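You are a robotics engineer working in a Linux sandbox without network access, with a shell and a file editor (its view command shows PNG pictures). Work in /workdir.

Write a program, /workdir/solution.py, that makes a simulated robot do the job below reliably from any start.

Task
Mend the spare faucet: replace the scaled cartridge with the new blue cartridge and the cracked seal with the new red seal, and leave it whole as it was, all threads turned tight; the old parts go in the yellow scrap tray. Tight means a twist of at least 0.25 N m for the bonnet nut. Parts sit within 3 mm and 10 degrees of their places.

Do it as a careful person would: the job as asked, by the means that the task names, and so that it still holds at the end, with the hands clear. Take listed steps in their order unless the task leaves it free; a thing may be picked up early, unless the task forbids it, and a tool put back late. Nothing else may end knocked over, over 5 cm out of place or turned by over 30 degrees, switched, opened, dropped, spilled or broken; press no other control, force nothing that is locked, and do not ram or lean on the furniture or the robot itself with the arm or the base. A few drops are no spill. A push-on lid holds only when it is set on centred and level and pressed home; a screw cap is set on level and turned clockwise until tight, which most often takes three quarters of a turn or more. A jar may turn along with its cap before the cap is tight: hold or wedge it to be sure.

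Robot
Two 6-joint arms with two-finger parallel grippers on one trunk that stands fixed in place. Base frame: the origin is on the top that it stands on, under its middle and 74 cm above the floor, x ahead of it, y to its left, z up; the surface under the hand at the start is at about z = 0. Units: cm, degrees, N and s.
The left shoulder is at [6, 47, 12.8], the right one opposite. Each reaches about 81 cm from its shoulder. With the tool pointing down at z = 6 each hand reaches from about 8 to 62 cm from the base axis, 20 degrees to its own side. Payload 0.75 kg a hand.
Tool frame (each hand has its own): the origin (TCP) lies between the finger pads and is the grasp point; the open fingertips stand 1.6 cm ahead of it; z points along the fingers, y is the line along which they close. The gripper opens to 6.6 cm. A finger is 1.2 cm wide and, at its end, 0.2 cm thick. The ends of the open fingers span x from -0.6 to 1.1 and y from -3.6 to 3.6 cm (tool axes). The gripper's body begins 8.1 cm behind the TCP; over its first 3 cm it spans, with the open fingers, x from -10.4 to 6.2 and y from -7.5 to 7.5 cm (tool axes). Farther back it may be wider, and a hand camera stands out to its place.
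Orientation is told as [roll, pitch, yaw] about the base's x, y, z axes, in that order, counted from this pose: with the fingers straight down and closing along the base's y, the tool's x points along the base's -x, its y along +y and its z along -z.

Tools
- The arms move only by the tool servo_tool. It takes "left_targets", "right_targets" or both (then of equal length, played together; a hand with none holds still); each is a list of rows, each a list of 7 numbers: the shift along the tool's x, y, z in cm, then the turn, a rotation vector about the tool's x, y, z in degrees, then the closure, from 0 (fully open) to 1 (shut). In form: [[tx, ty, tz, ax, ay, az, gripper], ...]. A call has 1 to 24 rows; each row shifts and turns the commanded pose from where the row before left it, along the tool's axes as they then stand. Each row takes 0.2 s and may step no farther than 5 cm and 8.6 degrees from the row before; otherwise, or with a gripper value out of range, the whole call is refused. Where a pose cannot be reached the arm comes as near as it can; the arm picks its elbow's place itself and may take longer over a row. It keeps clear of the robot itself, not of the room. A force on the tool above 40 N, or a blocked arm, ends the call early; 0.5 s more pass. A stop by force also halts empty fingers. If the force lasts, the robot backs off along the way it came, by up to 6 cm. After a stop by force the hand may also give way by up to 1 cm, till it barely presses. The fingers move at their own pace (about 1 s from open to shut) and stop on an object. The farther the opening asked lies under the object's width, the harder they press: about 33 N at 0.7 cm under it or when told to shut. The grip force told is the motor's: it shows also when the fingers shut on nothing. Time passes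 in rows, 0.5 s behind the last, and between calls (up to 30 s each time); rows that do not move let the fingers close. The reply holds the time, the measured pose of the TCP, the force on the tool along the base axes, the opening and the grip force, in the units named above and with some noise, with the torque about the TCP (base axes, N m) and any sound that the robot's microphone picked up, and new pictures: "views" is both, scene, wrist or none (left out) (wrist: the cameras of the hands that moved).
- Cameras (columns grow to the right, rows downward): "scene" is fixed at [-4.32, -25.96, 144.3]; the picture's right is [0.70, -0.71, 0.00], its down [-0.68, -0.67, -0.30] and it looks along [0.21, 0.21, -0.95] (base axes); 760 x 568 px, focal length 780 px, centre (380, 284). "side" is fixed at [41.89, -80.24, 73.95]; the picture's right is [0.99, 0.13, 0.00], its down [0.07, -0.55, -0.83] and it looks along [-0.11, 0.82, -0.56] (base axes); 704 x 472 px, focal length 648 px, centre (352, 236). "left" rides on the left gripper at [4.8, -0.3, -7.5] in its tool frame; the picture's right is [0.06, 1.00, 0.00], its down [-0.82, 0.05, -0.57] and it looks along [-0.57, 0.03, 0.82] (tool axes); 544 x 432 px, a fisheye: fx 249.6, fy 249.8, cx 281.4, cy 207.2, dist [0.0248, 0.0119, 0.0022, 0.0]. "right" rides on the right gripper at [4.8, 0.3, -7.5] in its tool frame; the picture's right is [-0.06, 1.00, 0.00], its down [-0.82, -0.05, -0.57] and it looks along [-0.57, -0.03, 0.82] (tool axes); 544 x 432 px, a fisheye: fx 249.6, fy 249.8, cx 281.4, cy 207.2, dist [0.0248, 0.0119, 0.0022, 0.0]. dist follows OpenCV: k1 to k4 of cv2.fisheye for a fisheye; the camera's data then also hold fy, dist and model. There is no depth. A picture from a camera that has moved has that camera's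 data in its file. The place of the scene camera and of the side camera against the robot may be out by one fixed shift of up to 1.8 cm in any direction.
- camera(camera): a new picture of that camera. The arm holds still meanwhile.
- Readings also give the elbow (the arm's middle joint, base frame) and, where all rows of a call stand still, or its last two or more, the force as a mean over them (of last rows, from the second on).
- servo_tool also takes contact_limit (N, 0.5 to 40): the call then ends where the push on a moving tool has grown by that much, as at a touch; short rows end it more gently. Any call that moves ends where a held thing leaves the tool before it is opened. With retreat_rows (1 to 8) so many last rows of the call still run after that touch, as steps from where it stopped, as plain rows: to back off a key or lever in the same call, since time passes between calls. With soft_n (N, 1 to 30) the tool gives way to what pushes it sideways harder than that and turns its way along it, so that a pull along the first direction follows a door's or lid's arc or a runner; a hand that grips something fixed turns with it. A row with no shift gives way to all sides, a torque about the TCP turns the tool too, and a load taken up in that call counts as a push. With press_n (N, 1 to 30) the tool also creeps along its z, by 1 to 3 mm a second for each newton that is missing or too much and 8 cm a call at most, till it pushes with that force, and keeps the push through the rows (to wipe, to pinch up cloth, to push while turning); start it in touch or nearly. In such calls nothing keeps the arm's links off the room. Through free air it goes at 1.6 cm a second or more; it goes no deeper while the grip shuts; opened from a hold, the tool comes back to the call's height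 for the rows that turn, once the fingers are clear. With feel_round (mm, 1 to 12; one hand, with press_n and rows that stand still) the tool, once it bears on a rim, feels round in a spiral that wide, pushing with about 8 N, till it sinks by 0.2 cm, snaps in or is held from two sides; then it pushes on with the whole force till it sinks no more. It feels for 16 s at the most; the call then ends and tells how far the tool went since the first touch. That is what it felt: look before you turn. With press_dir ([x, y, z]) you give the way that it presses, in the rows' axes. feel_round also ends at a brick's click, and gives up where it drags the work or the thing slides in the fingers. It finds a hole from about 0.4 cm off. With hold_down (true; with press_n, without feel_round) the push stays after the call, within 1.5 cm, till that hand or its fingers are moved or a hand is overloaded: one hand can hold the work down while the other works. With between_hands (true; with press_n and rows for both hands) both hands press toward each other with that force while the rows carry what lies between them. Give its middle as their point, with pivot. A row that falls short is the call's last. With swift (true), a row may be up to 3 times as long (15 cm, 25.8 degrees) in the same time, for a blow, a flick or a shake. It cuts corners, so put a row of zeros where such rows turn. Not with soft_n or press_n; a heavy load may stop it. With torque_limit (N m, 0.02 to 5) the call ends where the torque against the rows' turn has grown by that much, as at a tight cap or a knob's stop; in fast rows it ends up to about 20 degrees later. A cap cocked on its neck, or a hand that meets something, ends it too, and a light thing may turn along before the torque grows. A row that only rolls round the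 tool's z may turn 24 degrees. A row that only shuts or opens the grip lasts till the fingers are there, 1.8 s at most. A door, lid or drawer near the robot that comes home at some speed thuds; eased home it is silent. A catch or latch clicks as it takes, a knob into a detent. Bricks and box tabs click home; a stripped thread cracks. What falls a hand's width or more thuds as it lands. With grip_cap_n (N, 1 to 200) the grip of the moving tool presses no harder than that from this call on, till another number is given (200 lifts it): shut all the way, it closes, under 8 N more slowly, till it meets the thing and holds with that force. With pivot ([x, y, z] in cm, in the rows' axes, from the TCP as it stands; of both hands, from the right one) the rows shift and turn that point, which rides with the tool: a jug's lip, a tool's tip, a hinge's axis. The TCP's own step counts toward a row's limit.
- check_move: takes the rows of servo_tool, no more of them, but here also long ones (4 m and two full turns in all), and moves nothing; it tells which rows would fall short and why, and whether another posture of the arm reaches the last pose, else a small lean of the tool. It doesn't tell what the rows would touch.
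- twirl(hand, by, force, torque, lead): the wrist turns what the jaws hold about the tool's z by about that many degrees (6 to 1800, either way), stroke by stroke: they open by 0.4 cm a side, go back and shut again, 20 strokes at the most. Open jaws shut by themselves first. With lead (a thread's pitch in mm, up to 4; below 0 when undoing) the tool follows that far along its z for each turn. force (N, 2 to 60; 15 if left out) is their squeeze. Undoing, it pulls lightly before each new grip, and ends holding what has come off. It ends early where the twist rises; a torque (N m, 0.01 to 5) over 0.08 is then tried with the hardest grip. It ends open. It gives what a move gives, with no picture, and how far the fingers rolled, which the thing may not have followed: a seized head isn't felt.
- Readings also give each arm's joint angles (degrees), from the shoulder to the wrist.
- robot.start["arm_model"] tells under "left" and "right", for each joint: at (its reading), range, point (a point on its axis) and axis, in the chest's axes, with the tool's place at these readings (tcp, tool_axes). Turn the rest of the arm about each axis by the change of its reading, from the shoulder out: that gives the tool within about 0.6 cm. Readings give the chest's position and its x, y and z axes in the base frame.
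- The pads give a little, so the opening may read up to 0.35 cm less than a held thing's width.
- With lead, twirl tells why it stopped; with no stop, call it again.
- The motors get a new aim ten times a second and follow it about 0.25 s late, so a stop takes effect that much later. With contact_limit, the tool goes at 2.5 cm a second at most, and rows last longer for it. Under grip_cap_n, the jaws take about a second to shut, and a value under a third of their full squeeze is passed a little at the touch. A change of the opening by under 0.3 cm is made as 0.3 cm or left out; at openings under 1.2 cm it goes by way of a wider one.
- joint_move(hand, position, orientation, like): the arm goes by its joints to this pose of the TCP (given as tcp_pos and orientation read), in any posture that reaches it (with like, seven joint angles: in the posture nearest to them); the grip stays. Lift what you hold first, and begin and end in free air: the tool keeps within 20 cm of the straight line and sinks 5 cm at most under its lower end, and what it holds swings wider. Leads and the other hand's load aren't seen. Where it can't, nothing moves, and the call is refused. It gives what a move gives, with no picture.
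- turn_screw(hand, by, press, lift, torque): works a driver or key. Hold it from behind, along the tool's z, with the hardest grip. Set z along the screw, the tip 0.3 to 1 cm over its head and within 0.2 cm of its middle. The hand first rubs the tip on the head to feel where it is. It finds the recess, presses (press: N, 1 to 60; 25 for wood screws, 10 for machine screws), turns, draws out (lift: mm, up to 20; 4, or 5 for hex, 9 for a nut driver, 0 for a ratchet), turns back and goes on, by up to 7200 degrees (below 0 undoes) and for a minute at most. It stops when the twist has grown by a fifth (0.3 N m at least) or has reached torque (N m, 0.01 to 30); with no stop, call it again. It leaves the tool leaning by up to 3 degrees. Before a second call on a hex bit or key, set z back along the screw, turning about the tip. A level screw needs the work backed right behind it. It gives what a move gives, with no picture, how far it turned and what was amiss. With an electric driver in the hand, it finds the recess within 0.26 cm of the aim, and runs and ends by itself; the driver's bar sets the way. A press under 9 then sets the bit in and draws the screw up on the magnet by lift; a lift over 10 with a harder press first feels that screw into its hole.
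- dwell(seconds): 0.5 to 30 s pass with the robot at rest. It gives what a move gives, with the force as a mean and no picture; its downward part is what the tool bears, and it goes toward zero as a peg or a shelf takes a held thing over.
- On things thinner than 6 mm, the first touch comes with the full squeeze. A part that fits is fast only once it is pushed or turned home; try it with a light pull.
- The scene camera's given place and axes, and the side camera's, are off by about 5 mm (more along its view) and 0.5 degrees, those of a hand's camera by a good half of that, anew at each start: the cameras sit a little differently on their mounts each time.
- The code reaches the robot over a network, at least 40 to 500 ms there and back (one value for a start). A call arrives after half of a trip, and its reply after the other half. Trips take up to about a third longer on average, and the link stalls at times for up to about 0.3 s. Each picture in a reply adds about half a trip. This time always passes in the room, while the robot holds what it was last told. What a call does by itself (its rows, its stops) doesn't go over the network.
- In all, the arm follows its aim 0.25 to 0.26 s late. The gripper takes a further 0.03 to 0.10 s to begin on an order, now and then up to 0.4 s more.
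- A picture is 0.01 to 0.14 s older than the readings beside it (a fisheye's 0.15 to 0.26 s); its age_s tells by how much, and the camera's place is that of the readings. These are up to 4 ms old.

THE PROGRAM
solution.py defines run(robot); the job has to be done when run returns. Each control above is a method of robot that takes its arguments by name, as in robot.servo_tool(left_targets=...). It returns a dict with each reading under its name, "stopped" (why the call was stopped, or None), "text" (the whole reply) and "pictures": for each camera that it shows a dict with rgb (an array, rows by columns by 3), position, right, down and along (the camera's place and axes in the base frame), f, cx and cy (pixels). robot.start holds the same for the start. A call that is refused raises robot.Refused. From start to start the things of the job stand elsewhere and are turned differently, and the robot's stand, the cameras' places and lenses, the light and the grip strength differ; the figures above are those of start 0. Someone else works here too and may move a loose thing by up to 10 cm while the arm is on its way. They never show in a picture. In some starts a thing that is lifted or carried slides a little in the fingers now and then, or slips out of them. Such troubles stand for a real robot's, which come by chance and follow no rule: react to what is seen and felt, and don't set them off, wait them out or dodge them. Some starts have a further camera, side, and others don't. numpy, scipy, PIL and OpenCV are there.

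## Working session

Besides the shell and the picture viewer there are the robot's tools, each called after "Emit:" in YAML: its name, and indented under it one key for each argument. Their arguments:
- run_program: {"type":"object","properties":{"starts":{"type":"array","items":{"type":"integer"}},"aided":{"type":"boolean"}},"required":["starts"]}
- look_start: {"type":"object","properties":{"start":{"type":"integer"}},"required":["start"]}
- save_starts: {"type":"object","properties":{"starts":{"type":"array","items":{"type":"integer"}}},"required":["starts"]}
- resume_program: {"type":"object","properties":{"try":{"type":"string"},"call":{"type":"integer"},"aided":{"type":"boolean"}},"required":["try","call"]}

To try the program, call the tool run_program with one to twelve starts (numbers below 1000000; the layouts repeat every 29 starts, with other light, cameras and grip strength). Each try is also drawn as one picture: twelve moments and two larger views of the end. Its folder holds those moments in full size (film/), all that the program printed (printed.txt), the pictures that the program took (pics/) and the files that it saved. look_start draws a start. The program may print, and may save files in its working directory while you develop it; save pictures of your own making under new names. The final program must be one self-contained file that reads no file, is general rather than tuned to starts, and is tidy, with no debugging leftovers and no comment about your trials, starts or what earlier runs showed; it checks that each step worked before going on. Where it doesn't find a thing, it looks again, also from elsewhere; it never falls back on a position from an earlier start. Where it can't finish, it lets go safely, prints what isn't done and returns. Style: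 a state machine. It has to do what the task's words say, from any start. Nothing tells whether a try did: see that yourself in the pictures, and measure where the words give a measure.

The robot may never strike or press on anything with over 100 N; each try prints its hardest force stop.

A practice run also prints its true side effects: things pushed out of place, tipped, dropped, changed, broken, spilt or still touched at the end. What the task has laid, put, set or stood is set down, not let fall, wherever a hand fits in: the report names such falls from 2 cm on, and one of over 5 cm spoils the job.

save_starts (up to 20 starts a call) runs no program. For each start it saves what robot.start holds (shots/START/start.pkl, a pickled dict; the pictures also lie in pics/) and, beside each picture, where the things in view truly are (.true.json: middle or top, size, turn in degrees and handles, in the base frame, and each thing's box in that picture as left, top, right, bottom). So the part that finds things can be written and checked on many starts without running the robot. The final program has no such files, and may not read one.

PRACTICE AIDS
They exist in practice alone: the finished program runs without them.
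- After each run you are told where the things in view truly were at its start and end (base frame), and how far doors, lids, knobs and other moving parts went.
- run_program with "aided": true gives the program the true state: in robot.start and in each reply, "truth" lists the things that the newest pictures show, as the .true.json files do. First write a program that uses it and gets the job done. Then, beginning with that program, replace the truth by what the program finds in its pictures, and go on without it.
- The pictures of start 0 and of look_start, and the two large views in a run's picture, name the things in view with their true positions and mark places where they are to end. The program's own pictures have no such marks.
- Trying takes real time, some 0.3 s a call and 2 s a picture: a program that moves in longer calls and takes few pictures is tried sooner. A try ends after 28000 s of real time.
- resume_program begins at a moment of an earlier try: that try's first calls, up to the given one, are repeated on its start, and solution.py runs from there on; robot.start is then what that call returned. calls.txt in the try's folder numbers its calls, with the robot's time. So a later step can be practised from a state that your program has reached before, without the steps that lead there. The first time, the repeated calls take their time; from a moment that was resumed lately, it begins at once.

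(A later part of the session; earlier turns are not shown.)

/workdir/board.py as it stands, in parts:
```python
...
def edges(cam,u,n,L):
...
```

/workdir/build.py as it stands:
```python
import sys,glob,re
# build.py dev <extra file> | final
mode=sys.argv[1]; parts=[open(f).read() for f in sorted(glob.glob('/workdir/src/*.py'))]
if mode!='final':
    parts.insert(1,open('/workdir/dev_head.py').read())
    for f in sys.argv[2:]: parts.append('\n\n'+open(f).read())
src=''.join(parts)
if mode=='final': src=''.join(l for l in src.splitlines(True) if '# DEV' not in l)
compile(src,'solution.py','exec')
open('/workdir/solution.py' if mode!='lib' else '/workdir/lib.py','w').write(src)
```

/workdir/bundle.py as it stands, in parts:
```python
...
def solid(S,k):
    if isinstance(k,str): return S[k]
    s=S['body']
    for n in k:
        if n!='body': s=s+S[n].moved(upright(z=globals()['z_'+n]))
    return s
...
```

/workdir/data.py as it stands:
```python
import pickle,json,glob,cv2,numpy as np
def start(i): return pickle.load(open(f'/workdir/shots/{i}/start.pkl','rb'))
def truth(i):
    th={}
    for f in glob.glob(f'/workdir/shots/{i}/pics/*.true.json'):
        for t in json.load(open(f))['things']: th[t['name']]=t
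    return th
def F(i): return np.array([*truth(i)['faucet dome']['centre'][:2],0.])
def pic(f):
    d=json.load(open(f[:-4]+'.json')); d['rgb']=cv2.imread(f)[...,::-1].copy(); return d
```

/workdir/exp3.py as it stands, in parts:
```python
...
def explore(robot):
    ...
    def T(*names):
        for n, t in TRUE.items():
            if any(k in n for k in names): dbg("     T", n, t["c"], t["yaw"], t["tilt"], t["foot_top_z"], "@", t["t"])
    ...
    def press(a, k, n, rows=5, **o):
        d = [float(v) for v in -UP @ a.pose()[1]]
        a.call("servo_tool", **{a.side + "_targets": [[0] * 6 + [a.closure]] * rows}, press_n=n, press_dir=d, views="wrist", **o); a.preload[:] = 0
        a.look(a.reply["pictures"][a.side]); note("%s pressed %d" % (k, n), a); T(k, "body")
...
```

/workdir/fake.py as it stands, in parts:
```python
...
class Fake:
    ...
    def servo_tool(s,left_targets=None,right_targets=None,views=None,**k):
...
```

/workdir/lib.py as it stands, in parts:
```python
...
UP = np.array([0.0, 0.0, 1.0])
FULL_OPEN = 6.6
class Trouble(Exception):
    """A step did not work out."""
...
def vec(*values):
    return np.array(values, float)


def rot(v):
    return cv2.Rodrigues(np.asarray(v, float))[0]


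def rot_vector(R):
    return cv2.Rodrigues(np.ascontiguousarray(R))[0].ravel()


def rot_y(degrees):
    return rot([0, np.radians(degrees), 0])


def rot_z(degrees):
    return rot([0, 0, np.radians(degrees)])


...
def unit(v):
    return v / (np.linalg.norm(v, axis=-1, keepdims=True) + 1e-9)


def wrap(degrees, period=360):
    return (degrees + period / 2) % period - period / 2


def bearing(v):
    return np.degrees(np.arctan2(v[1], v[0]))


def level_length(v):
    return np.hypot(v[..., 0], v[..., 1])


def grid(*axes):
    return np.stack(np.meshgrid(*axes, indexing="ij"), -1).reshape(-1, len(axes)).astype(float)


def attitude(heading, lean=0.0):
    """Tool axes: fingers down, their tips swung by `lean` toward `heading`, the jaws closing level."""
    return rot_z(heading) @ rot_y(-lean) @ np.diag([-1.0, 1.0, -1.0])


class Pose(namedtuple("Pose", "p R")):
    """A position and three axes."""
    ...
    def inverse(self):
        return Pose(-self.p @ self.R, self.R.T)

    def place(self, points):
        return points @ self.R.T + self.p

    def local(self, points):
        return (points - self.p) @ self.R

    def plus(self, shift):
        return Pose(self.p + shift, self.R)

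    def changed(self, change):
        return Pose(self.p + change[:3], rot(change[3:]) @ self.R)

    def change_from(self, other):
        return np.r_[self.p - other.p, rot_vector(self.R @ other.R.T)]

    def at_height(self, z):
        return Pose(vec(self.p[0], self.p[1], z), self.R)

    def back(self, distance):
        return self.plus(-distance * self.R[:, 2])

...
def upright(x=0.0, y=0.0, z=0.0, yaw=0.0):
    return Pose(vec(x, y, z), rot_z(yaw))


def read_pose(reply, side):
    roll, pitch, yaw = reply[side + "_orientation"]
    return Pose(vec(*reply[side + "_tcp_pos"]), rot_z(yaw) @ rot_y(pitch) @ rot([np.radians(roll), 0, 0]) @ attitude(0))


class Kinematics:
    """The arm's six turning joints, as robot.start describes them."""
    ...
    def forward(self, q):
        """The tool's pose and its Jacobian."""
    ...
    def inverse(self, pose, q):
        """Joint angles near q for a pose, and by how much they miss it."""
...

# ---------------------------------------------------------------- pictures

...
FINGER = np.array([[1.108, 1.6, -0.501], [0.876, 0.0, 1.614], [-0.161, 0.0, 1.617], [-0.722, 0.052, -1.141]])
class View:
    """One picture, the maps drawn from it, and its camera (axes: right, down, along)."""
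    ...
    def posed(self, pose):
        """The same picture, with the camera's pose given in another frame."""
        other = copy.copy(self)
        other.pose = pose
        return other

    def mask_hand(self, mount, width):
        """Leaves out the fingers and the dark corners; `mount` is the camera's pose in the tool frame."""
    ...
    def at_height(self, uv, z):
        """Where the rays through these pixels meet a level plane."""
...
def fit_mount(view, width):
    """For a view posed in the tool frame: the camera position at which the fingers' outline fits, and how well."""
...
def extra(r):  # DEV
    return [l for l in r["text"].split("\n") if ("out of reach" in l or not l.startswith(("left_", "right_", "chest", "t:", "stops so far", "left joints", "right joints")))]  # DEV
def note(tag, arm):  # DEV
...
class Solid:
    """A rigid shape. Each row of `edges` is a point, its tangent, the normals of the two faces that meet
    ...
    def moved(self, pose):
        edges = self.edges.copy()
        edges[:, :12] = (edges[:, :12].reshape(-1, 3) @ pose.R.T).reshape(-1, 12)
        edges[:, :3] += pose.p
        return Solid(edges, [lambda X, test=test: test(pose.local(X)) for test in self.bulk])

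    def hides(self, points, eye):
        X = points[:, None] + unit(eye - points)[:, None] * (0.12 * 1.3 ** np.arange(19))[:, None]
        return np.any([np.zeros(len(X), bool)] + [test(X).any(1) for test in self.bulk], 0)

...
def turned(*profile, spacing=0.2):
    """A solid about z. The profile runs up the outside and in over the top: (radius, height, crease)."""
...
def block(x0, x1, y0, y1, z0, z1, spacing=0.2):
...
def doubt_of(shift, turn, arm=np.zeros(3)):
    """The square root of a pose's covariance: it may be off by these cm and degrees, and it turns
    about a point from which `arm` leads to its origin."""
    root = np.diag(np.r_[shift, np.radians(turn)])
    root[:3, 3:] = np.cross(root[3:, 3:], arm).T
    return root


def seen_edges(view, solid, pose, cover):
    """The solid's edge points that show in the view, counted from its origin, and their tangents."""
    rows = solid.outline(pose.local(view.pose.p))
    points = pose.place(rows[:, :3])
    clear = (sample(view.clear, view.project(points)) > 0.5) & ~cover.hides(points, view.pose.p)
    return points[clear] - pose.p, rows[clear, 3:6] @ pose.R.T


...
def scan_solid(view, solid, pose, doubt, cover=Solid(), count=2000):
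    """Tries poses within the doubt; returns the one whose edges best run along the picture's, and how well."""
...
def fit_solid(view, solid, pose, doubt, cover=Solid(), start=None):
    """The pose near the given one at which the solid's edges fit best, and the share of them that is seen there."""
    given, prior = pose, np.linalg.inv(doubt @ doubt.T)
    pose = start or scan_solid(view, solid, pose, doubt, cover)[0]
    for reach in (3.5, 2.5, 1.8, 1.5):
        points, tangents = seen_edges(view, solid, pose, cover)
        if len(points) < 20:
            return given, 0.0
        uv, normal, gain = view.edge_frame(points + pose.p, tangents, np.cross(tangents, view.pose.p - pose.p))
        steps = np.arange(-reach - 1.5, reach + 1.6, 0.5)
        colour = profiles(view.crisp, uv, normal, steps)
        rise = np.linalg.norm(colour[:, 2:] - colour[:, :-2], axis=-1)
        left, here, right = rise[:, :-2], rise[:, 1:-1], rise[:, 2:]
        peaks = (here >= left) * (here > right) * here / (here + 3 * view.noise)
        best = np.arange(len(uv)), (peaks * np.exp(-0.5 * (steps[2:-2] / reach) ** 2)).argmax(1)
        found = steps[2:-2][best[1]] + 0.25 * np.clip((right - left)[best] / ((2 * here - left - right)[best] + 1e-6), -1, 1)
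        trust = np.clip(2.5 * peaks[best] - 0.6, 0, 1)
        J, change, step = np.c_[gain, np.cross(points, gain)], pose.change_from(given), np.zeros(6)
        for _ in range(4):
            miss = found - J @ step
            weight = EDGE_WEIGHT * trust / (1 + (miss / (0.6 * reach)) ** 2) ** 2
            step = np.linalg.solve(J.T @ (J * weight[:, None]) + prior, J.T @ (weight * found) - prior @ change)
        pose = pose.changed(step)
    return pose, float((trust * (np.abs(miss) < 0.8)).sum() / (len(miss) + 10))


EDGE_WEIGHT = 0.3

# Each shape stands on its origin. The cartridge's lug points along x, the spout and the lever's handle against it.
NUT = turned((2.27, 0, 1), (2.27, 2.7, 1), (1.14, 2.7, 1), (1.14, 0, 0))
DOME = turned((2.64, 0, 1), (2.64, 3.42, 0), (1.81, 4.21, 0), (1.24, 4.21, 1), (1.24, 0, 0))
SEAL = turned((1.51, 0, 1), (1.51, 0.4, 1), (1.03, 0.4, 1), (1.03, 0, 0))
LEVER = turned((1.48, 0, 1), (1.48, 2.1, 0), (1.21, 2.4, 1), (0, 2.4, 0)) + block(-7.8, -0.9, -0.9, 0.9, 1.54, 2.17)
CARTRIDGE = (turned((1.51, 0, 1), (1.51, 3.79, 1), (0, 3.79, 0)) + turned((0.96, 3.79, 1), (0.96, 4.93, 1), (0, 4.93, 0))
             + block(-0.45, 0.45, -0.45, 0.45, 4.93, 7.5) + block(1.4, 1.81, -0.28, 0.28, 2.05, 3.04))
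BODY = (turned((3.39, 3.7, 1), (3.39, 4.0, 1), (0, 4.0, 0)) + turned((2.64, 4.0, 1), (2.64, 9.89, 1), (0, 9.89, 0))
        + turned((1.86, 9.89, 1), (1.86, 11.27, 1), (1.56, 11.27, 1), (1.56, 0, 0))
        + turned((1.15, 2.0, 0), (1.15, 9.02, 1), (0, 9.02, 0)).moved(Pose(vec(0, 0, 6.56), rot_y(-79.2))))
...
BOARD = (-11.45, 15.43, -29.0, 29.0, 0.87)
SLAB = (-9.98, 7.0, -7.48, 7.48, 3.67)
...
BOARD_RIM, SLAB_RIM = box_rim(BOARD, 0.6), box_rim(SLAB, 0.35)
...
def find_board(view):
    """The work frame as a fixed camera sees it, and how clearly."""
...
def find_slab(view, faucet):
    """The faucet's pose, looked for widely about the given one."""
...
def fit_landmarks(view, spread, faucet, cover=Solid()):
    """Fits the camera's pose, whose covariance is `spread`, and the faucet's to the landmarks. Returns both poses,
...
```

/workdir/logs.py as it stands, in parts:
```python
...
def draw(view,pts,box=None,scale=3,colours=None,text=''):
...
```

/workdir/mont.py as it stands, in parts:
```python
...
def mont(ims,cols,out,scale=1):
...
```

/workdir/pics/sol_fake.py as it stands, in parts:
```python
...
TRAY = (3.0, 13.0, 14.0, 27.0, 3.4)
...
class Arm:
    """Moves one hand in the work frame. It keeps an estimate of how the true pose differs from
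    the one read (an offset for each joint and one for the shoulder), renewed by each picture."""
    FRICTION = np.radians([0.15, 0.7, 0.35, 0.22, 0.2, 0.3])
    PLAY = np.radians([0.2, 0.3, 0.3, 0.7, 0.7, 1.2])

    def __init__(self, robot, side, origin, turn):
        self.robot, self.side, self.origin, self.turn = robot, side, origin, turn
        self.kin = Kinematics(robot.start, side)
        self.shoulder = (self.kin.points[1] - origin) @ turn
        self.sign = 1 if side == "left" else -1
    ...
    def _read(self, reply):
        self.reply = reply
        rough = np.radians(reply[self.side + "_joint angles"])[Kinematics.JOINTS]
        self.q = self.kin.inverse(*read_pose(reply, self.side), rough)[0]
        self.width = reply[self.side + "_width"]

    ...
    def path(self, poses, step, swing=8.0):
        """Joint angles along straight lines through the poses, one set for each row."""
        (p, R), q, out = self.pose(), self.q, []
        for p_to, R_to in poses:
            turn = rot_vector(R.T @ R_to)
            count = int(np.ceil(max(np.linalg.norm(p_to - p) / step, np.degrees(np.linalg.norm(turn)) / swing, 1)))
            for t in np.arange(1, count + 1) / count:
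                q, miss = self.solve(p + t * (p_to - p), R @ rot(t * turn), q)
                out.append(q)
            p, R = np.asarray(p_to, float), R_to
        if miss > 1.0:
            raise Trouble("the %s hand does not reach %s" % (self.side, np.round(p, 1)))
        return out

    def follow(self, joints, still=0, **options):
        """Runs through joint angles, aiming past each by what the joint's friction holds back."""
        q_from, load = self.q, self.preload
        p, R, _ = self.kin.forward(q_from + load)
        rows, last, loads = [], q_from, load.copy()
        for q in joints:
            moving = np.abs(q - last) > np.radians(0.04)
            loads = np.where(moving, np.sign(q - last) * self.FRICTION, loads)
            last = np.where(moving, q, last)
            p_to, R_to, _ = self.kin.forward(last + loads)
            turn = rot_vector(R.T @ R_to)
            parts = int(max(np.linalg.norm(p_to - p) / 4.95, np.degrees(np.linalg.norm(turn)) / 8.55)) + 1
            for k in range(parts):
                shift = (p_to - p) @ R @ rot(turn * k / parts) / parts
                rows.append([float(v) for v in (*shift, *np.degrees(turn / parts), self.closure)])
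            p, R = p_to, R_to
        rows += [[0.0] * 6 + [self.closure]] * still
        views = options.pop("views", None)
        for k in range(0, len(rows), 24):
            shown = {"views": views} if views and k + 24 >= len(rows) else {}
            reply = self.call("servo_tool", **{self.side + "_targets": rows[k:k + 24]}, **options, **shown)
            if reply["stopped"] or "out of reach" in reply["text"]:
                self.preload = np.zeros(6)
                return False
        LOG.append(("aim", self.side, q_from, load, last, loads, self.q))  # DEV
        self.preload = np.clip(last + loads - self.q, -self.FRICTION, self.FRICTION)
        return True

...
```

```bash
cd /workdir; python3 - <<'E'
s=open('src/b_solids.py').read()
s=s.replace('''        X = points[:, None] + unit(eye - points)[:, None] * (0.12 * 1.3 ** np.arange(19))[:, None]
''','''        ray = (eye - points)[:, None]
        X = points[:, None] + np.hstack([unit(ray) * (0.12 * 1.33 ** np.arange(12))[:, None], ray * np.linspace(0.2, 0.8, 10)[:, None]])
''')
s=s.replace("weight = EDGE_WEIGHT * trust","weight = 0.3 * trust").replace("EDGE_WEIGHT = 0.3\n\n","")
s=s.replace('''CARTRIDGE = (turned((1.51, 0, 1), (1.51, 3.79, 1), (0, 3.79, 0)) + turned((0.96, 3.79, 1), (0.96, 4.93, 1), (0, 4.93, 0))
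             + block(-0.45, 0.45, -0.45, 0.45, 4.93, 7.5) + block(1.4, 1.81, -0.28, 0.28, 2.05, 3.04))''','''BARREL = (turned((1.51, 0, 1), (1.51, 3.79, 1), (0, 3.79, 0)) + turned((0.96, 3.79, 1), (0.96, 4.93, 1), (0, 4.93, 0))
          + block(-0.45, 0.45, -0.45, 0.45, 4.93, 7.5))
LUG = block(1.4, 1.81, -0.28, 0.28, 2.05, 3.04)
CARTRIDGE = BARREL + LUG''')
s+='''TRAY = sum((block(*box, spacing=0.6) for box in ((-5, -4.8, -6.5, 6.5, 0, 2.5), (4.8, 5, -6.5, 6.5, 0, 2.5),
                                                 (-5, 5, -6.5, -6.3, 0, 2.5), (-5, 5, 6.3, 6.5, 0, 2.5))), Solid())
'''
open('src/b_solids.py','w').write(s)
E
cat > src/d_arm.py <<'E'


# ---------------------------------------------------------------- one arm

class Arm:
    """Moves one hand in the work frame. It keeps an estimate of how the true pose differs from
    the one read (an offset for each joint and one for the shoulder), renewed by the pictures."""
    FRICTION = np.radians([0.15, 0.7, 0.35, 0.22, 0.2, 0.3])
    PLAY = np.radians([0.2, 0.3, 0.3, 0.7, 0.7, 1.2])

    def __init__(self, robot, side, frame, bench):
        self.robot, self.side, self.frame, self.bench = robot, side, frame, bench
        self.kin = Kinematics(robot.start, side)
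        self.sign = 1 if side == "left" else -1
        self.shoulder = frame.local(self.kin.points[1])
        self.error = np.zeros(9)
        self.doubt = np.diag(np.r_[np.radians([1.0, 0.7, 0.7, 2.5, 2.5, 2.5]), 2.0, 2.0, 0.5] ** 2)
        self.strain = np.zeros(6)
        self.closure, self.held, self.heard, self.resting = 0.0, None, "", False
        self.mounts = []
        self._read(robot.start)
        self.seen_at = self.q

    def _read(self, reply):
        self.reply = reply
        rough = np.radians(reply[self.side + "_joint angles"])[Kinematics.JOINTS]
        self.q = self.kin.inverse(read_pose(reply, self.side), rough)[0]
        self.width = reply[self.side + "_width"]

    def pose(self):
        return self.frame.inverse() @ self.kin.forward(self.q + self.error[:6])[0].plus(self.error[6:])

    def jacobian(self):
        J = self.kin.forward(self.q + self.error[:6])[1]
        return np.vstack([self.frame.R.T @ J[:3], self.frame.R.T @ J[3:]])

    def solve(self, pose, near):
        q, miss = self.kin.inverse((self.frame @ pose).plus(-self.error[6:]), near + self.error[:6])
        return q - self.error[:6], miss

    def outward(self, p):
        """The heading from the shoulder to a point."""
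        return bearing(p - self.shoulder)

    def twist(self, pose):
        """About how far the wrist is rolled in a pose."""
        return wrap(pose.yaw - self.outward(pose.back(20).p))

    def reaches(self, pose):
        q = self.kin.home.copy()
        q[0] = self.kin.axes[0, 2] * np.radians(self.outward(pose.back(20).p) + self.frame.yaw)
        q[5] = np.radians(self.twist(pose))
        q, miss = self.solve(pose, q)
        spare = np.minimum(q - self.kin.limits[:, 0], self.kin.limits[:, 1] - q)
        return miss < 0.05 and np.degrees(spare.min()) > 8 and np.degrees(q[2]) > 20

    def may_pass(self, poses):
        """Asks the robot whether it lets the hand go through these poses."""
        last, q, rows = self.kin.forward(self.q)[0], self.q, []
        for pose in poses:
            q = self.solve(pose, q)[0]
            step = last.inverse() @ self.kin.forward(q)[0]
            rows.append([float(v) for v in (*step.p, *np.degrees(rot_vector(step.R)), self.closure)])
            last = last @ step
        text = self.robot.check_move(**{self.side + "_targets": rows})["text"]
        NCALL[0] += 1; dbg("  check", poses[-1].p, text[:200])  # DEV
        return "short by" not in text

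    # ---- moving

    def send(self, rows, **options):
        """One call of the servo; tells whether it ran to its end."""
        rows = [[float(v) for v in row] for row in rows]
        self._read(self.robot.servo_tool(**{self.side + "_targets": rows}, **options))
        logged(self, rows, options)  # DEV
        self.heard += " ".join(line for line in self.reply["text"].splitlines() if line.startswith("heard"))
        self.resting, part = False, self.held
        if part and self.closure > 0.99 and self.width < 0.6 * part.width:
            part.pose, part.where, self.held = self.pose() @ part.pose, None, None
            raise Trouble("the %s slipped from the hand" % part.name)
        return not self.reply["stopped"] and "out of reach" not in self.reply["text"]

    def still(self, count):
        return [[0] * 6 + [self.closure]] * count

    def path(self, poses, step):
        """Joint angles along straight lines through the poses, one set for each row."""
        last, q, joints = self.pose(), self.q, []
        for pose in poses:
            change = pose.change_from(last)
            count = int(np.ceil(max(np.linalg.norm(change[:3]) / step, np.degrees(np.linalg.norm(change[3:])) / 7.5, 1)))
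            for t in np.arange(1, count + 1) / count:
                q, miss = self.solve(last.changed(t * change), q)
                joints.append(q)
            last = pose
        if miss > 1.0:
            raise Trouble("the %s hand does not reach %s" % (self.side, np.round(last.p, 1)))
        return joints

    def follow(self, joints, look=False, touching=False, **options):
        """Runs through joint angles, aiming past each by what the joint's friction holds back.
        With `touching`, what it falls short by is taken as strain that the next move undoes."""
        aim, rows, last = self.kin.forward(self.q + self.strain)[0], [], self.q
        lead = np.clip(self.strain, -self.FRICTION, self.FRICTION)
        for q in joints:
            moving = np.abs(q - last) > np.radians(0.04)
            lead, last = np.where(moving, np.sign(q - last) * self.FRICTION, lead), np.where(moving, q, last)
            step = aim.inverse() @ self.kin.forward(last + lead)[0]
            turn, aim = rot_vector(step.R), aim @ step
            parts = int(max(np.linalg.norm(step.p) / 4.95, np.degrees(np.linalg.norm(turn)) / 8.55)) + 1
            rows += [[*step.p @ rot(turn * k / parts) / parts, *np.degrees(turn / parts), self.closure] for k in range(parts)]
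        rows += self.still(2 * look)
        self.strain = np.zeros(6)
        for k in range(0, len(rows), 24):
            if not self.send(rows[k:k + 24], **options, **({"views": "wrist"} if look and k + 24 >= len(rows) else {})):
                return False
        strain = last + lead - self.q
        self.strain = strain if touching else np.clip(strain, -self.FRICTION, self.FRICTION)
        return True

    def move(self, *poses, step=4.0, look=False):
        """Goes through the poses; with `look` it returns a view from the last one."""
        if not self.follow(self.path(poses, step), look):
            raise Trouble("the %s hand was held up on its way" % self.side)
        return self.look(self.reply["pictures"][self.side]) if look else None

    def route(self, goal):
        """Poses that lead up over all that stands in the way, across without overturning the wrist, and down."""
        now, things = self.pose(), self.bench.obstacles()
        way = np.linspace(now.p, goal.p, 12)
        top = max(things[level_length(things[:, None] - way).min(1) < 11, 2].max(initial=0), 6)
        hang = 2.0 if self.held is None else max(2.0, now.p[2] - (now @ self.held.pose).place(self.held.points)[:, 2].min())
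        cruise = top + hang + 0.8
        first, last = now.at_height(max(now.p[2], cruise)), goal.at_height(max(goal.p[2], cruise))
        rolled = self.twist(now) + 360 * round((np.degrees(self.q[5]) - self.twist(now)) / 360)
        swing = wrap(self.outward(goal.back(20).p) - self.outward(now.back(20).p)) + self.twist(goal) - rolled
        leans, count = [rot_z(-pose.yaw) @ pose.R for pose in (now, goal)], int(abs(swing) / 60) + 1
        across = [Pose(first.p + t * (last.p - first.p), rot_z(now.yaw + t * swing) @ rot(t * rot_vector(leans[1] @ leans[0].T)) @ leans[0])
                  for t in np.arange(1, count) / count]
        return [first] * int(first.p[2] > now.p[2] + 0.2) + across + [last] * int(last.p[2] > goal.p[2] + 0.2) + [goal]

    def travel(self, goal, look=False):
        return self.move(*self.route(goal), look=look)

    def rest(self):
        """Withdraws to the arm's own side."""
        if not self.resting:
            self.travel(self.frame.inverse() @ Pose(vec(24, 42 * self.sign, 26), attitude(0)))
            self.resting = True

    def settle(self, pose, tolerance=0.07, depth=0.15, tries=4):
        """Corrects the pose by small steps, sparing the shoulder, which sticks most."""
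        scale = vec(tolerance, tolerance, depth, *np.radians([1.0, 1.0, 1.2]))
        for _ in range(tries):
            miss, J = pose.change_from(self.pose()) / scale, self.jacobian() / scale[:, None]
            dbg("  settle", miss[:3] * scale[:3], np.degrees(miss[3:] * scale[3:]))  # DEV
            if np.abs(miss).max() <= 1:
                break
            step = np.linalg.lstsq(J * [1, 0, 1, 1, 1, 1], miss, rcond=None)[0]
            if not self.follow([self.q + (step if np.abs(J @ step - miss).max() < 0.6 else np.linalg.solve(J, miss))]):
                raise Trouble("the %s hand was held up" % self.side)

    def sink(self, pose):
        """Goes down to the pose in short stages, or till something holds the hand up; returns how far it stays above."""
        for _ in range(12):
            before = self.pose().p[2]
            stage = max(pose.p[2], before - 0.9)
            if before - stage < 0.08:
                break
            self.follow(self.path([pose.at_height(stage)], 0.35), touching=True, contact_limit=22)
            dbg("  sink", pose.at_height(stage).p - self.pose().p)  # DEV
            if before - self.pose().p[2] < 0.4 * (before - stage):
                break
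        if np.any(np.abs(self.strain) > 1.3 * self.FRICTION):
            self.follow([self.q])
        return self.pose().p[2] - pose.p[2]

    def press(self, force, **options):
        self.send(self.still(7), press_n=force, press_dir=[float(v) for v in -UP @ self.pose().R], **options)
        self.strain = np.zeros(6)

    def grip(self, width, **options):
        self.closure = float(np.clip(1 - width / FULL_OPEN, 0, 1))
        self.send(self.still(1), **options)
        return self.width

    def roll(self, angle, pace=23.9, look=False, **options):
        """Rolls the wrist to an angle, counted anticlockwise from above; tells whether it got there."""
        turn = np.degrees(self.q[5]) - angle
        count = int(abs(turn) / pace) + 1
        rows = [[0, 0, 0, 0, 0, turn / count, self.closure]] * count + self.still(2 * look)
        shown = {"views": "wrist"} if look else {}
        return all(self.send(rows[k:k + 24], **options, **shown) for k in range(0, len(rows), 24))

    # ---- seeing

    def look(self, picture=None):
        """A view posed in the work frame, whose landmarks have renewed the arm's error and the faucet's place."""
        if picture is None:
            picture = logged_picture(self, self.robot.camera(camera=self.side))["pictures"][self.side]
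        view = View(picture)
        given = read_pose(self.reply, self.side).inverse() @ view.pose
        if self.held is None and len(self.mounts) < 7 and self.width > 3:
            position, quality = fit_mount(view.posed(given), self.width)
            self.mounts += [position] * int(quality > 0.3 or not self.mounts)
            self.mount = Pose(np.median(self.mounts, 0), given.R)
            dbg("  mount", self.side, position, round(quality, 2), self.width)  # DEV
        view.mask_hand(self.mount, self.width)
        travel = np.abs(self.q - self.seen_at)
        drift = np.r_[0.6 * np.minimum(travel, self.PLAY) + np.radians(0.03), [0.01 + 0.05 * travel[:3].max()] * 3]
        self.doubt, self.seen_at = self.doubt + np.diag(drift ** 2), self.q
        view.pose = self.pose() @ self.mount
        view.marks = self._use_landmarks(view) if view.pose.p[2] > 14 else np.zeros(3)
        view.pose = self.pose() @ self.mount
        logged_look(self, view, picture)  # DEV
        return view

    def _use_landmarks(self, view):
        J, hand = self.jacobian(), self.pose()
        A = np.block([[J[:3] + np.cross(J[3:].T, view.pose.p - hand.p).T, self.frame.R.T], [J[3:], np.zeros((3, 3))]])
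        spread = A @ self.doubt @ A.T
        cover = self.bench.loose_bulk() + (self.held.bulk(hand) if self.held else Solid())
        camera, faucet, told, marks = fit_landmarks(view, spread, self.bench.faucet, cover)
        change = camera.change_from(view.pose)
        surprise = change @ np.linalg.solve(spread + np.diag(np.r_[[0.1] * 3, np.radians([0.3] * 3)] ** 2), change)
        dbg("  marks", self.side, marks, "change", change[:3], np.degrees(change[3:]), "surprise %.1f" % surprise)  # DEV
        if marks.sum() < 30:
            return np.zeros(3)
        if surprise > 25:
            self.doubt = self.doubt + np.diag(np.r_[self.PLAY, 0.1, 0.1, 0.1] ** 2)
            return np.zeros(3)
        self.error = self.error + self.doubt @ A.T @ np.linalg.solve(spread, change)
        self.doubt = np.linalg.inv(np.linalg.inv(self.doubt) + A.T @ told @ A)
        if marks[1:].sum() > 20:
            self.bench.faucet = faucet
        return marks
E
cat > src/e_bench.py <<'E'


# ---------------------------------------------------------------- what is known about the things

PEGS = vec([-4, 24, 1.7], [-4, -24, 1.7])
TRAY_FLOOR = 0.4
PAD = vec(0.3, 0, 0.8)
TIP = FINGER[1] * [1, 0, 1]


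def blueness(red, green, blue):
    return (blue - np.maximum(red, 0.5 * (red + green))) / (blue + 30)


def redness(red, green, blue):
    return (red - green - np.abs(green - blue)) / (red + 30)


def yellowness(red, green, blue):
    return (green - blue - 1.3 * np.abs(red - green)) / (red + 30)


class Part:
    """A thing of the job. `where` is "faucet", "hand", "loose" or None while it is not found, and `pose` counts
    from the faucet, the tool or the work frame accordingly. The pads take it `hold` above its foot, where it is
    `width` wide. On the faucet its foot comes to `seat`, and it must be centred from the height `entry` down."""

    def __init__(self, name, solid, width=0.0, hold=0.0, seat=0.0, entry=0.0, symmetry=0, tint=None):
        self.name, self.solid, self.width, self.hold, self.seat, self.entry = name, solid, width, hold, seat, entry
        self.symmetry, self.tint = symmetry, tint
        self.points = solid.edges[np.unique(np.round(solid.edges[:, :3] / 0.8), axis=0, return_index=True)[1], :3]
        self.height = solid.edges[:, 2].max()
        self.where, self.pose = (None, None) if tint else ("faucet", upright(z=seat))

    def bulk(self, carrier=upright()):
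        return Solid(bulk=self.solid.bulk).moved(carrier @ self.pose)

    def grasp(self, heading, lean, hold=None):
        """A tool pose in the part's own frame."""
        R = attitude(heading, lean)
        return Pose(UP * (hold or self.hold) - R @ PAD, R)


class Bench:
    """Keeps the places of the faucet and the parts, and finds them in views."""

    def __init__(self):
        self.faucet, self.nudge = upright(), np.zeros(3)
        self.lever = Part("lever", LEVER, 2.9, 1.35, 14.6, 15.95, symmetry=360)
        self.dome = Part("dome", DOME, 5.2, 2.5, 9.9, 13.0)
        self.nut = Part("bonnet nut", NUT, 4.4, 1.45, 10.3, 11.3)
        self.old_seal = Part("cracked seal", SEAL, 2.9, 1.1, 12.27)
        self.old_cartridge = Part("scaled cartridge", CARTRIDGE, 0.9, 6.6, 8.45, symmetry=90)
        self.cartridge = Part("new cartridge", CARTRIDGE, 0.9, 6.6, 8.45, 11.3, symmetry=90, tint=blueness)
        self.seal = Part("new seal", SEAL, 2.9, 0.8, 12.27, 13.4, tint=redness)
        self.tray = Part("tray", TRAY, symmetry=180, tint=yellowness)
        self.parts = [self.lever, self.dome, self.nut, self.old_seal, self.old_cartridge, self.cartridge, self.seal, self.tray]

    def at(self, where, but=None):
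        return [part for part in self.parts if part.where == where and part is not but]

    def axis(self):
        """The faucet's pose as the last close view showed it."""
        return self.faucet.plus(self.nudge)

    def pose_of(self, part):
        return self.axis() @ part.pose if part.where == "faucet" else part.pose

    def column(self, but=None):
        return sum((part.solid.moved(part.pose) for part in self.at("faucet", but)), BODY)

    def loose_bulk(self, but=None):
        return sum((part.bulk() for part in self.at("loose", but)), Solid())

    def faucet_bulk(self, but=None):
        body = Solid(bulk=BODY.bulk + [lambda X: (np.abs(X - [-1.5, 0, 2.2]) < [8.4, 7.4, 1.4]).all(-1)])
        return sum((part.bulk(self.axis()) for part in self.at("faucet", but)), body.moved(self.axis()))

    def obstacles(self, but=None):
        """Points on everything that stands up from the board."""
        points = [self.faucet.place(np.vstack([BODY.edges[::29, :3], SLAB_RIM[0][::2]])), PEGS]
        return np.vstack(points + [self.pose_of(part).place(part.points) for part in self.at("faucet", but) + self.at("loose", but)])

    def ground(self, p, part=None):
        """The height of what a thing would stand on here."""
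        def inside(box, X):
            return box[0] < X[0] < box[1] and box[2] < X[1] < box[3]

        if part is self.tray:
            return BOARD[4] * inside(BOARD, p)
        if inside(SLAB, self.faucet.local(p)):
            return SLAB[4]
        if self.tray.where and inside((-5, 5, -6.5, 6.5), self.tray.pose.local(p)):
            return self.tray.pose.p[2] + TRAY_FLOOR
        if part is self.seal and level_length(PEGS - p).min() < 1.2:
            return PEGS[0, 2]
        return BOARD[4] * inside(BOARD, p)

    # ---- sighting things that are about where they were

    def sight_faucet(self, view, cover=Solid()):
        """Tells whether the faucet shows where the landmarks put it; else it is looked for all round."""
        pose, share = fit_solid(view, self.column(), self.faucet, doubt_of([0.15, 0.15, 0.12], [0.1, 0.1, 0.4]), cover)
        shift, slab_seen = pose.p - self.faucet.p, view.marks[1:].sum() > 20
        dbg("  faucet %.2f" % share, self.faucet.p[:2], "%.1f" % self.faucet.yaw, "shift", shift, truth_faucet())  # DEV
        if share > 0.33:
            self.nudge = shift * (0.5 if slab_seen else 1.0)
        elif not slab_seen or share < 0.06:
            faucet, quality = find_slab(view, self.faucet)
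            dbg("  SLAB search", faucet.p, faucet.yaw, quality)  # DEV
            if quality > 0.25:
                self.faucet, self.nudge = faucet, np.zeros(3)
            return False
        return True

    def sight_loose(self, view, part, slack=0.5):
        cover = self.loose_bulk(part) + self.faucet_bulk()
        turn = vec(0.3, 0.3, 4.0 if part.pose.tilt < 45 else 3.0)
        pose, share = fit_solid(view, part.solid, part.pose, doubt_of([slack, slack, 0.25], turn), cover)
        dbg("  loose", part.name, "%.2f" % share, pose.p, "%.0f" % pose.yaw, "was", pose.p - part.pose.p, truth_part(part))  # DEV
        if share > 0.33:
            part.pose = pose
        return share > 0.33

    def sight_held(self, view, arm):
        part, tool = arm.held, arm.pose()
        doubt = doubt_of([0.2, 0.06, 0.2], [0.8, 4.0, 0.8], part.pose.p - PAD)
        cover = Solid(bulk=self.faucet_bulk().bulk).moved(tool.inverse())
        for widen in (1.0, 3.0):
            pose, share = fit_solid(view.posed(arm.mount), part.solid, part.pose, widen * doubt, cover)
            dbg("  held", part.name, "%.2f" % share, (tool @ pose).p, "tilt %.1f" % (tool @ pose).tilt, "slid", pose.p - part.pose.p, truth_part(part))  # DEV
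            if share > 0.3:
                part.pose = pose
                break
        return share > 0.3

    def gauge(self, view, part, low, high, cover=Solid()):
        """The height of a part's foot on the faucet's axis, and how well it shows there."""
        axis, cover = self.axis(), cover + self.faucet_bulk(part)
        doubt = doubt_of([0.06, 0.06, 0.2], [1.0, 1.0, 1.5])
        fits = [fit_solid(view, part.solid, axis @ upright(z=z), doubt, cover) for z in np.arange(low, high + 0.3, 0.6)]
        pose, share = max(fits, key=lambda fit: fit[1])
        dbg("  gauge", part.name, "%.2f" % share, axis.local(pose.p), "tilt %.1f" % pose.tilt, truth_part(part))  # DEV
        return axis.local(pose.p)[2], share

    # ---- searching

    def stances(self, part, p, fallen):
        """The ways a part may stand, or lie, with its middle over p."""
        p = vec(p[0], p[1], self.ground(p, part))
        if fallen:
            radius = level_length(part.solid.edges[0])
            turns = [rot_z(yaw) @ rot_y(90) for yaw in range(0, 360, 15)]
            return [Pose(p + radius * UP - R[:, 2] * min(part.height / 2, 2.0), R) for R in turns]
        yaws = range(0, part.symmetry, 15) if part.symmetry else [0]
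        rests = Pose(vec(0, 0, 0.28), rot_y(-11)) if part is self.lever else upright()
        return [upright(*p, yaw) @ rests for yaw in yaws]

    def tinted_spots(self, view, part):
        """Where patches of the part's colour and about its size show."""
        strength = cv2.GaussianBlur(part.tint(*cv2.split(view.soft)), (0, 0), 1.5) * view.clear
        size, spots = np.ptp(part.points, axis=0).max(), []
        for level in (0.4, 0.25, 0.14):
            count, _, stats, centres = cv2.connectedComponentsWithStats((strength > level).astype(np.uint8))
            for (x, y, w, h, area), centre in zip(stats[1:], centres[1:]):
                corners = view.at_height([[x, y], [x + w, y + h], centre], 3.0 if part is not self.seal else 2.0)
                if area > 15 and 0.25 < level_length(corners[0] - corners[1]) / size < 2.2 and level_length(corners[2]) < 50:
                    spots += [corners[2]] * int(all(level_length(corners[2] - spot) > 1.2 for spot in spots))
        return spots[:8]

    def search(self, view, part, fallen=False):
        """Looks for a part by its colour, or else all round its last place; tells whether it was found."""
        if part.tint:
            spots = self.tinted_spots(view, part)
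        else:
            around = grid(*[np.arange(-12, 12.1, 2.4)] * 2, [0])
            spots = part.pose.p + around[level_length(around) < 13]
        cover, doubt = self.loose_bulk(part) + self.faucet_bulk(), doubt_of([0.9, 0.9, 0.2], [0.3, 0.3, 6.0])
        count = 1500 if part.tint else 400
        scans = [scan_solid(view, part.solid, pose, doubt, cover, count) for p in spots for pose in self.stances(part, p, fallen)]
        doubt = doubt_of([0.3, 0.3, 0.25], [0.3, 0.3, 5.0])
        fits = [fit_solid(view, part.solid, pose, doubt, cover) for pose, _ in sorted(scans, key=lambda scan: -scan[1])[:5]]
        pose, share = max(fits, key=lambda fit: fit[1], default=(upright(), 0.0))
        dbg("  SEARCH", part.name, len(spots), fallen, "%.2f" % share, pose.p, "%.0f" % pose.yaw, truth_part(part))  # DEV
        return pose, share
E
cat > dev_head.py <<'E'
import pickle, time, traceback, sys, os, builtins  # DEV
LOG, DBG, NCALL, TRUE, FRAME = [], [], [0], {}, [np.zeros(3)]  # DEV
np.set_printoptions(precision=2, suppress=True, linewidth=220)  # DEV
START = int(os.getcwd().split("start")[-1].split("_")[0]) if "runs" in os.getcwd() else 0  # DEV
def dbg(*a):  # DEV
    if not DBG: DBG.append(open("dbg.txt", "w") if "runs" in os.getcwd() else sys.stdout)  # DEV
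    builtins.print(*a, file=DBG[0], flush=True)  # DEV
def learn(r):  # DEV
    things = [t for t in r.get("truth") or [] if "centre" in t]  # DEV
    if not TRUE and things: FRAME[0] = np.array([*[t for t in things if t["name"] == "faucet dome"][0]["centre"][:2], 0.0])  # DEV
    for t in TRUE.values(): t["new"] = False  # DEV
    for t in things: TRUE[t["name"]] = dict(t, c=np.array(t["centre"]) - FRAME[0], new=True)  # DEV
def truth_faucet():  # DEV
    b = TRUE.get("spare faucet body")  # DEV
    return "T %s %d" % ((b["c"] + rot_z(b["yaw"] + 90) @ [1.5, 0, 0])[:2], b["yaw"] + 90) if b else ""  # DEV
def truth_part(part):  # DEV
    key = {"new cartridge": "blue cart", "new seal": "red seal"}.get(part.name, part.name)  # DEV
    for n, t in TRUE.items():  # DEV
        if key in n:  # DEV
            p = t["c"] - rot_z(t["yaw"] + 90) @ [0.15 * ("cart" in n) - 3.15 * ("lever" in n), 0, 0]; p[2] = t["foot_top_z"][0]  # DEV
            return "T%s %s %d/%d" % ("" if t["new"] else "(old)", p, wrap(t["yaw"] + 90), t["tilt"])  # DEV
    return ""  # DEV
def logged(arm, rows, options):  # DEV
    r = arm.reply; NCALL[0] += 1  # DEV
    if r.get("pictures"): learn(r)  # DEV
    LOG.append(("call", arm.side, rows, options, {k: v for k, v in r.items() if k != "pictures"}, tuple(arm.pose())))  # DEV
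    text = [l[:170] for l in r["text"].split("\n") if ("out of reach" in l or not l.startswith(("left_", "right_", "chest", "t:", "stops so far", "left joints", "right joints")))]  # DEV
    if text: dbg("   TEXT #%d" % NCALL[0], text)  # DEV
def logged_picture(arm, r):  # DEV
    NCALL[0] += 1; learn(r); return r  # DEV
def logged_look(arm, view, picture):  # DEV
    b = arm.bench  # DEV
    LOG.append(("look", arm.side, picture, dict(n=NCALL[0], t=arm.reply["t"], w=arm.width, camera=tuple(view.pose), mount=tuple(arm.mount), faucet=tuple(b.faucet), marks=view.marks, truth=copy.deepcopy(TRUE), parts={p.name: (p.where, p.pose and tuple(p.pose)) for p in b.parts})))  # DEV
def note(tag, arm):  # DEV
    pose = arm.pose(); r = arm.reply; s = arm.side  # DEV
    dbg("==", tag, "t", r["t"], "#%d" % NCALL[0], s[0], pose.p, "h%d l%d" % (pose.yaw, 180 - pose.tilt), "w", arm.width, "F", r[s + "_wrist_force"], r[s + "_ft_torque"][2])  # DEV
    LOG.append(("note", tag))  # DEV
def dump(robot):  # DEV
    pickle.dump((robot.start, LOG), open("log.pkl", "wb"))  # DEV
E
python3 build.py lib
cat > t5.py <<'E'
import lib as L,data,numpy as np,time,sys,mont,logs,io
from lib import *
class R: pass
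ims=[]
for i in [int(a) for a in sys.argv[1:]] or range(29):
    r=R(); r.start=data.start(i); L.TRUE.clear(); T=data.truth(i); learn(dict(truth=list(T.values()))); F=data.F(i); L.DBG[:]=[io.StringIO()]; t0=time.time()
    frame,q=find_board(View(r.start['pictures']['scene'])); b=Bench(); out=[i,'%.2f'%q,(frame.p-F)[:2].round(1),'%.1f'%frame.yaw]
    for side,parts in (('left',[b.tray]),('right',[b.seal,b.cartridge])):
        a=Arm(r,side,frame,b); v=a.look(r.start['pictures'][side]); out+=['|',int(v.marks.sum())]
        for p in parts:
            pose,sh=b.search(v,p); 
            if p is b.cartridge:
                p2,s2=b.search(v,p,True); out+=['(%.2f)'%min(sh,s2)]
                if s2>sh: pose,sh=p2,s2; out+=['L']
            t=[t for n,t in L.TRUE.items() if {'tray':'tray','new seal':'red seal','new cartridge':'blue cart'}[p.name] in n]
            out+=['%.2f'%sh,'e%.1f'%level_length(pose.place(UP*p.height/2)-t[0]['c']) if t else '?']
            if sys.argv[1:] and sh>0: ims.append(logs.draw(v,[seen_edges(v,p.solid,pose,Solid())[0]+pose.p],None,300,text='%d %.2f'%(i,sh)))
    print(*out,'%.1fs'%(time.time()-t0))
if ims: mont.mont(ims,3 if len(ims)<7 else 5,'pics/m.png')
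E
python3 t5.py
```

```text
0 0.93 [-1.   1.2] 0.4 | 254 0.30 e0.1 | 82 0.51 e0.7 (0.38) 0.67 e0.5 1.0s
1 0.72 [1.1 0.4] 0.5 | 297 0.45 e0.2 | 284 0.51 e0.0 (0.26) 0.44 e0.2 0.9s
2 0.82 [-0.4  0.3] -0.5 | 242 0.36 e0.3 | 250 0.67 e0.1 (0.36) 0.69 e0.2 0.9s
3 0.76 [ 0.8 -0.1] -0.1 | 278 0.38 e0.3 | 236 0.38 e0.1 (0.38) 0.79 e0.0 1.2s
4 0.64 [-0.2  0.2] 0.4 | 251 0.40 e0.1 | 233 0.44 e0.1 (0.34) L 0.66 e0.3 1.3s
5 0.68 [0.1 0.6] 0.5 | 280 0.50 e0.4 | 248 0.52 e0.2 (0.42) 0.72 e0.2 1.1s
6 0.99 [-0.8  0.1] -0.1 | 211 0.60 e0.2 | 74 0.73 e0.3 (0.00) 0.00 e16.5 0.8s
7 0.78 [0.8 0.2] 0.4 | 272 0.38 e1.1 | 269 0.52 e0.0 (0.00) 0.00 e14.2 0.6s
8 0.70 [0.1 1. ] 0.1 | 313 0.00 e22.0 | 273 0.55 e0.1 (0.42) 0.42 e61.0 0.7s
9 0.76 [0.1 0.4] 1.4 | 299 0.40 e0.3 | 257 0.75 e0.0 (0.40) L 0.77 e54.7 0.9s
10 0.65 [ 0.1 -1.1] 0.4 | 266 0.00 e22.0 | 314 0.62 e0.0 (0.00) 0.00 e16.7 0.3s
11 0.70 [-1.7 -0.2] -0.1 | 287 0.55 e21.4 | 291 0.65 e0.1 (0.46) L 0.70 e57.2 1.0s
12 0.93 [-0.4 -0.8] 0.4 | 333 0.46 e0.3 | 184 0.71 e0.3 (0.52) 0.80 e0.6 1.0s
13 0.77 [ 0.  -0.8] 0.5 | 240 0.44 e0.1 | 276 0.55 e0.0 (0.37) L 0.44 e64.6 1.1s
14 0.79 [ 0.8 -0.7] -0.4 | 279 0.45 e0.1 | 278 0.55 e0.1 (0.00) 0.00 e16.9 0.5s
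15 0.94 [-0.7  2.2] 0.5 | 242 0.58 e0.4 | 92 0.69 e0.4 (0.51) 0.66 e0.2 0.9s
16 0.70 [-0.8  1.1] 0.5 | 301 0.46 e0.4 | 258 0.42 e0.0 (0.41) 0.62 e0.3 1.1s
17 0.69 [-1.   0.4] 1.0 | 283 0.34 e0.1 | 270 0.48 e0.1 (0.34) L 0.55 e66.8 1.4s
18 0.65 [-0.2  1.6] 0.5 | 231 0.46 e0.2 | 244 0.55 e0.2 (0.46) L 0.77 e65.5 1.2s
19 0.69 [ 0.5 -0.8] 0.5 | 266 0.48 e0.4 | 305 0.67 e0.1 (0.38) L 0.55 e53.6 1.3s
20 0.76 [-0.4  0. ] 0.4 | 285 0.49 e0.3 | 266 0.53 e0.0 (0.38) L 0.55 e54.1 0.9s
21 0.89 [ 0.4 -1.2] 0.0 | 175 0.57 ? | 320 0.57 e0.0 (0.45) 0.77 e0.4 1.4s
22 0.68 [ 0.3 -0.7] -0.5 | 290 0.34 e0.3 | 268 0.51 e0.0 (0.30) L 0.55 e54.0 1.2s
23 0.99 [0.5 0.1] -0.1 | 181 0.63 ? | 316 0.56 e0.1 (0.38) L 0.51 e59.0 1.0s
24 0.63 [-1.5 -0.2] -0.5 | 299 0.41 e0.2 | 273 0.51 e0.1 (0.39) L 0.39 e59.2 0.9s
25 0.84 [-0.2 -1. ] 0.1 | 280 0.43 e1.1 | 234 0.46 e0.1 (0.53) 0.82 e0.2 1.2s
26 0.78 [-0.1 -0.7] 0.4 | 320 0.00 e22.0 | 261 0.58 e0.1 (0.36) L 0.58 e66.6 0.7s
27 0.70 [1.1 0.8] -0.1 | 283 0.51 e0.1 | 243 0.59 e0.1 (0.68) L 0.68 e51.8 1.7s
28 0.74 [ 0.9 -2.1] 0.5 | 322 0.41 e0.1 | 268 0.63 e0.0 (0.60) 0.79 e0.4 1.3s
```

```bash
cd /workdir; python3 - <<'E'
import data,cv2,mont,numpy as np
ims=[]
for i,s in ((7,'right'),(9,'right'),(10,'right'),(20,'right'),(10,'left'),(11,'left')):
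    ims.append(cv2.resize(data.start(i)['pictures'][s]['rgb'][...,::-1],None,fx=.85,fy=.85,interpolation=cv2.INTER_AREA))
mont.mont(ims,3,'pics/m.png')
E
```

```text
(no output)
```

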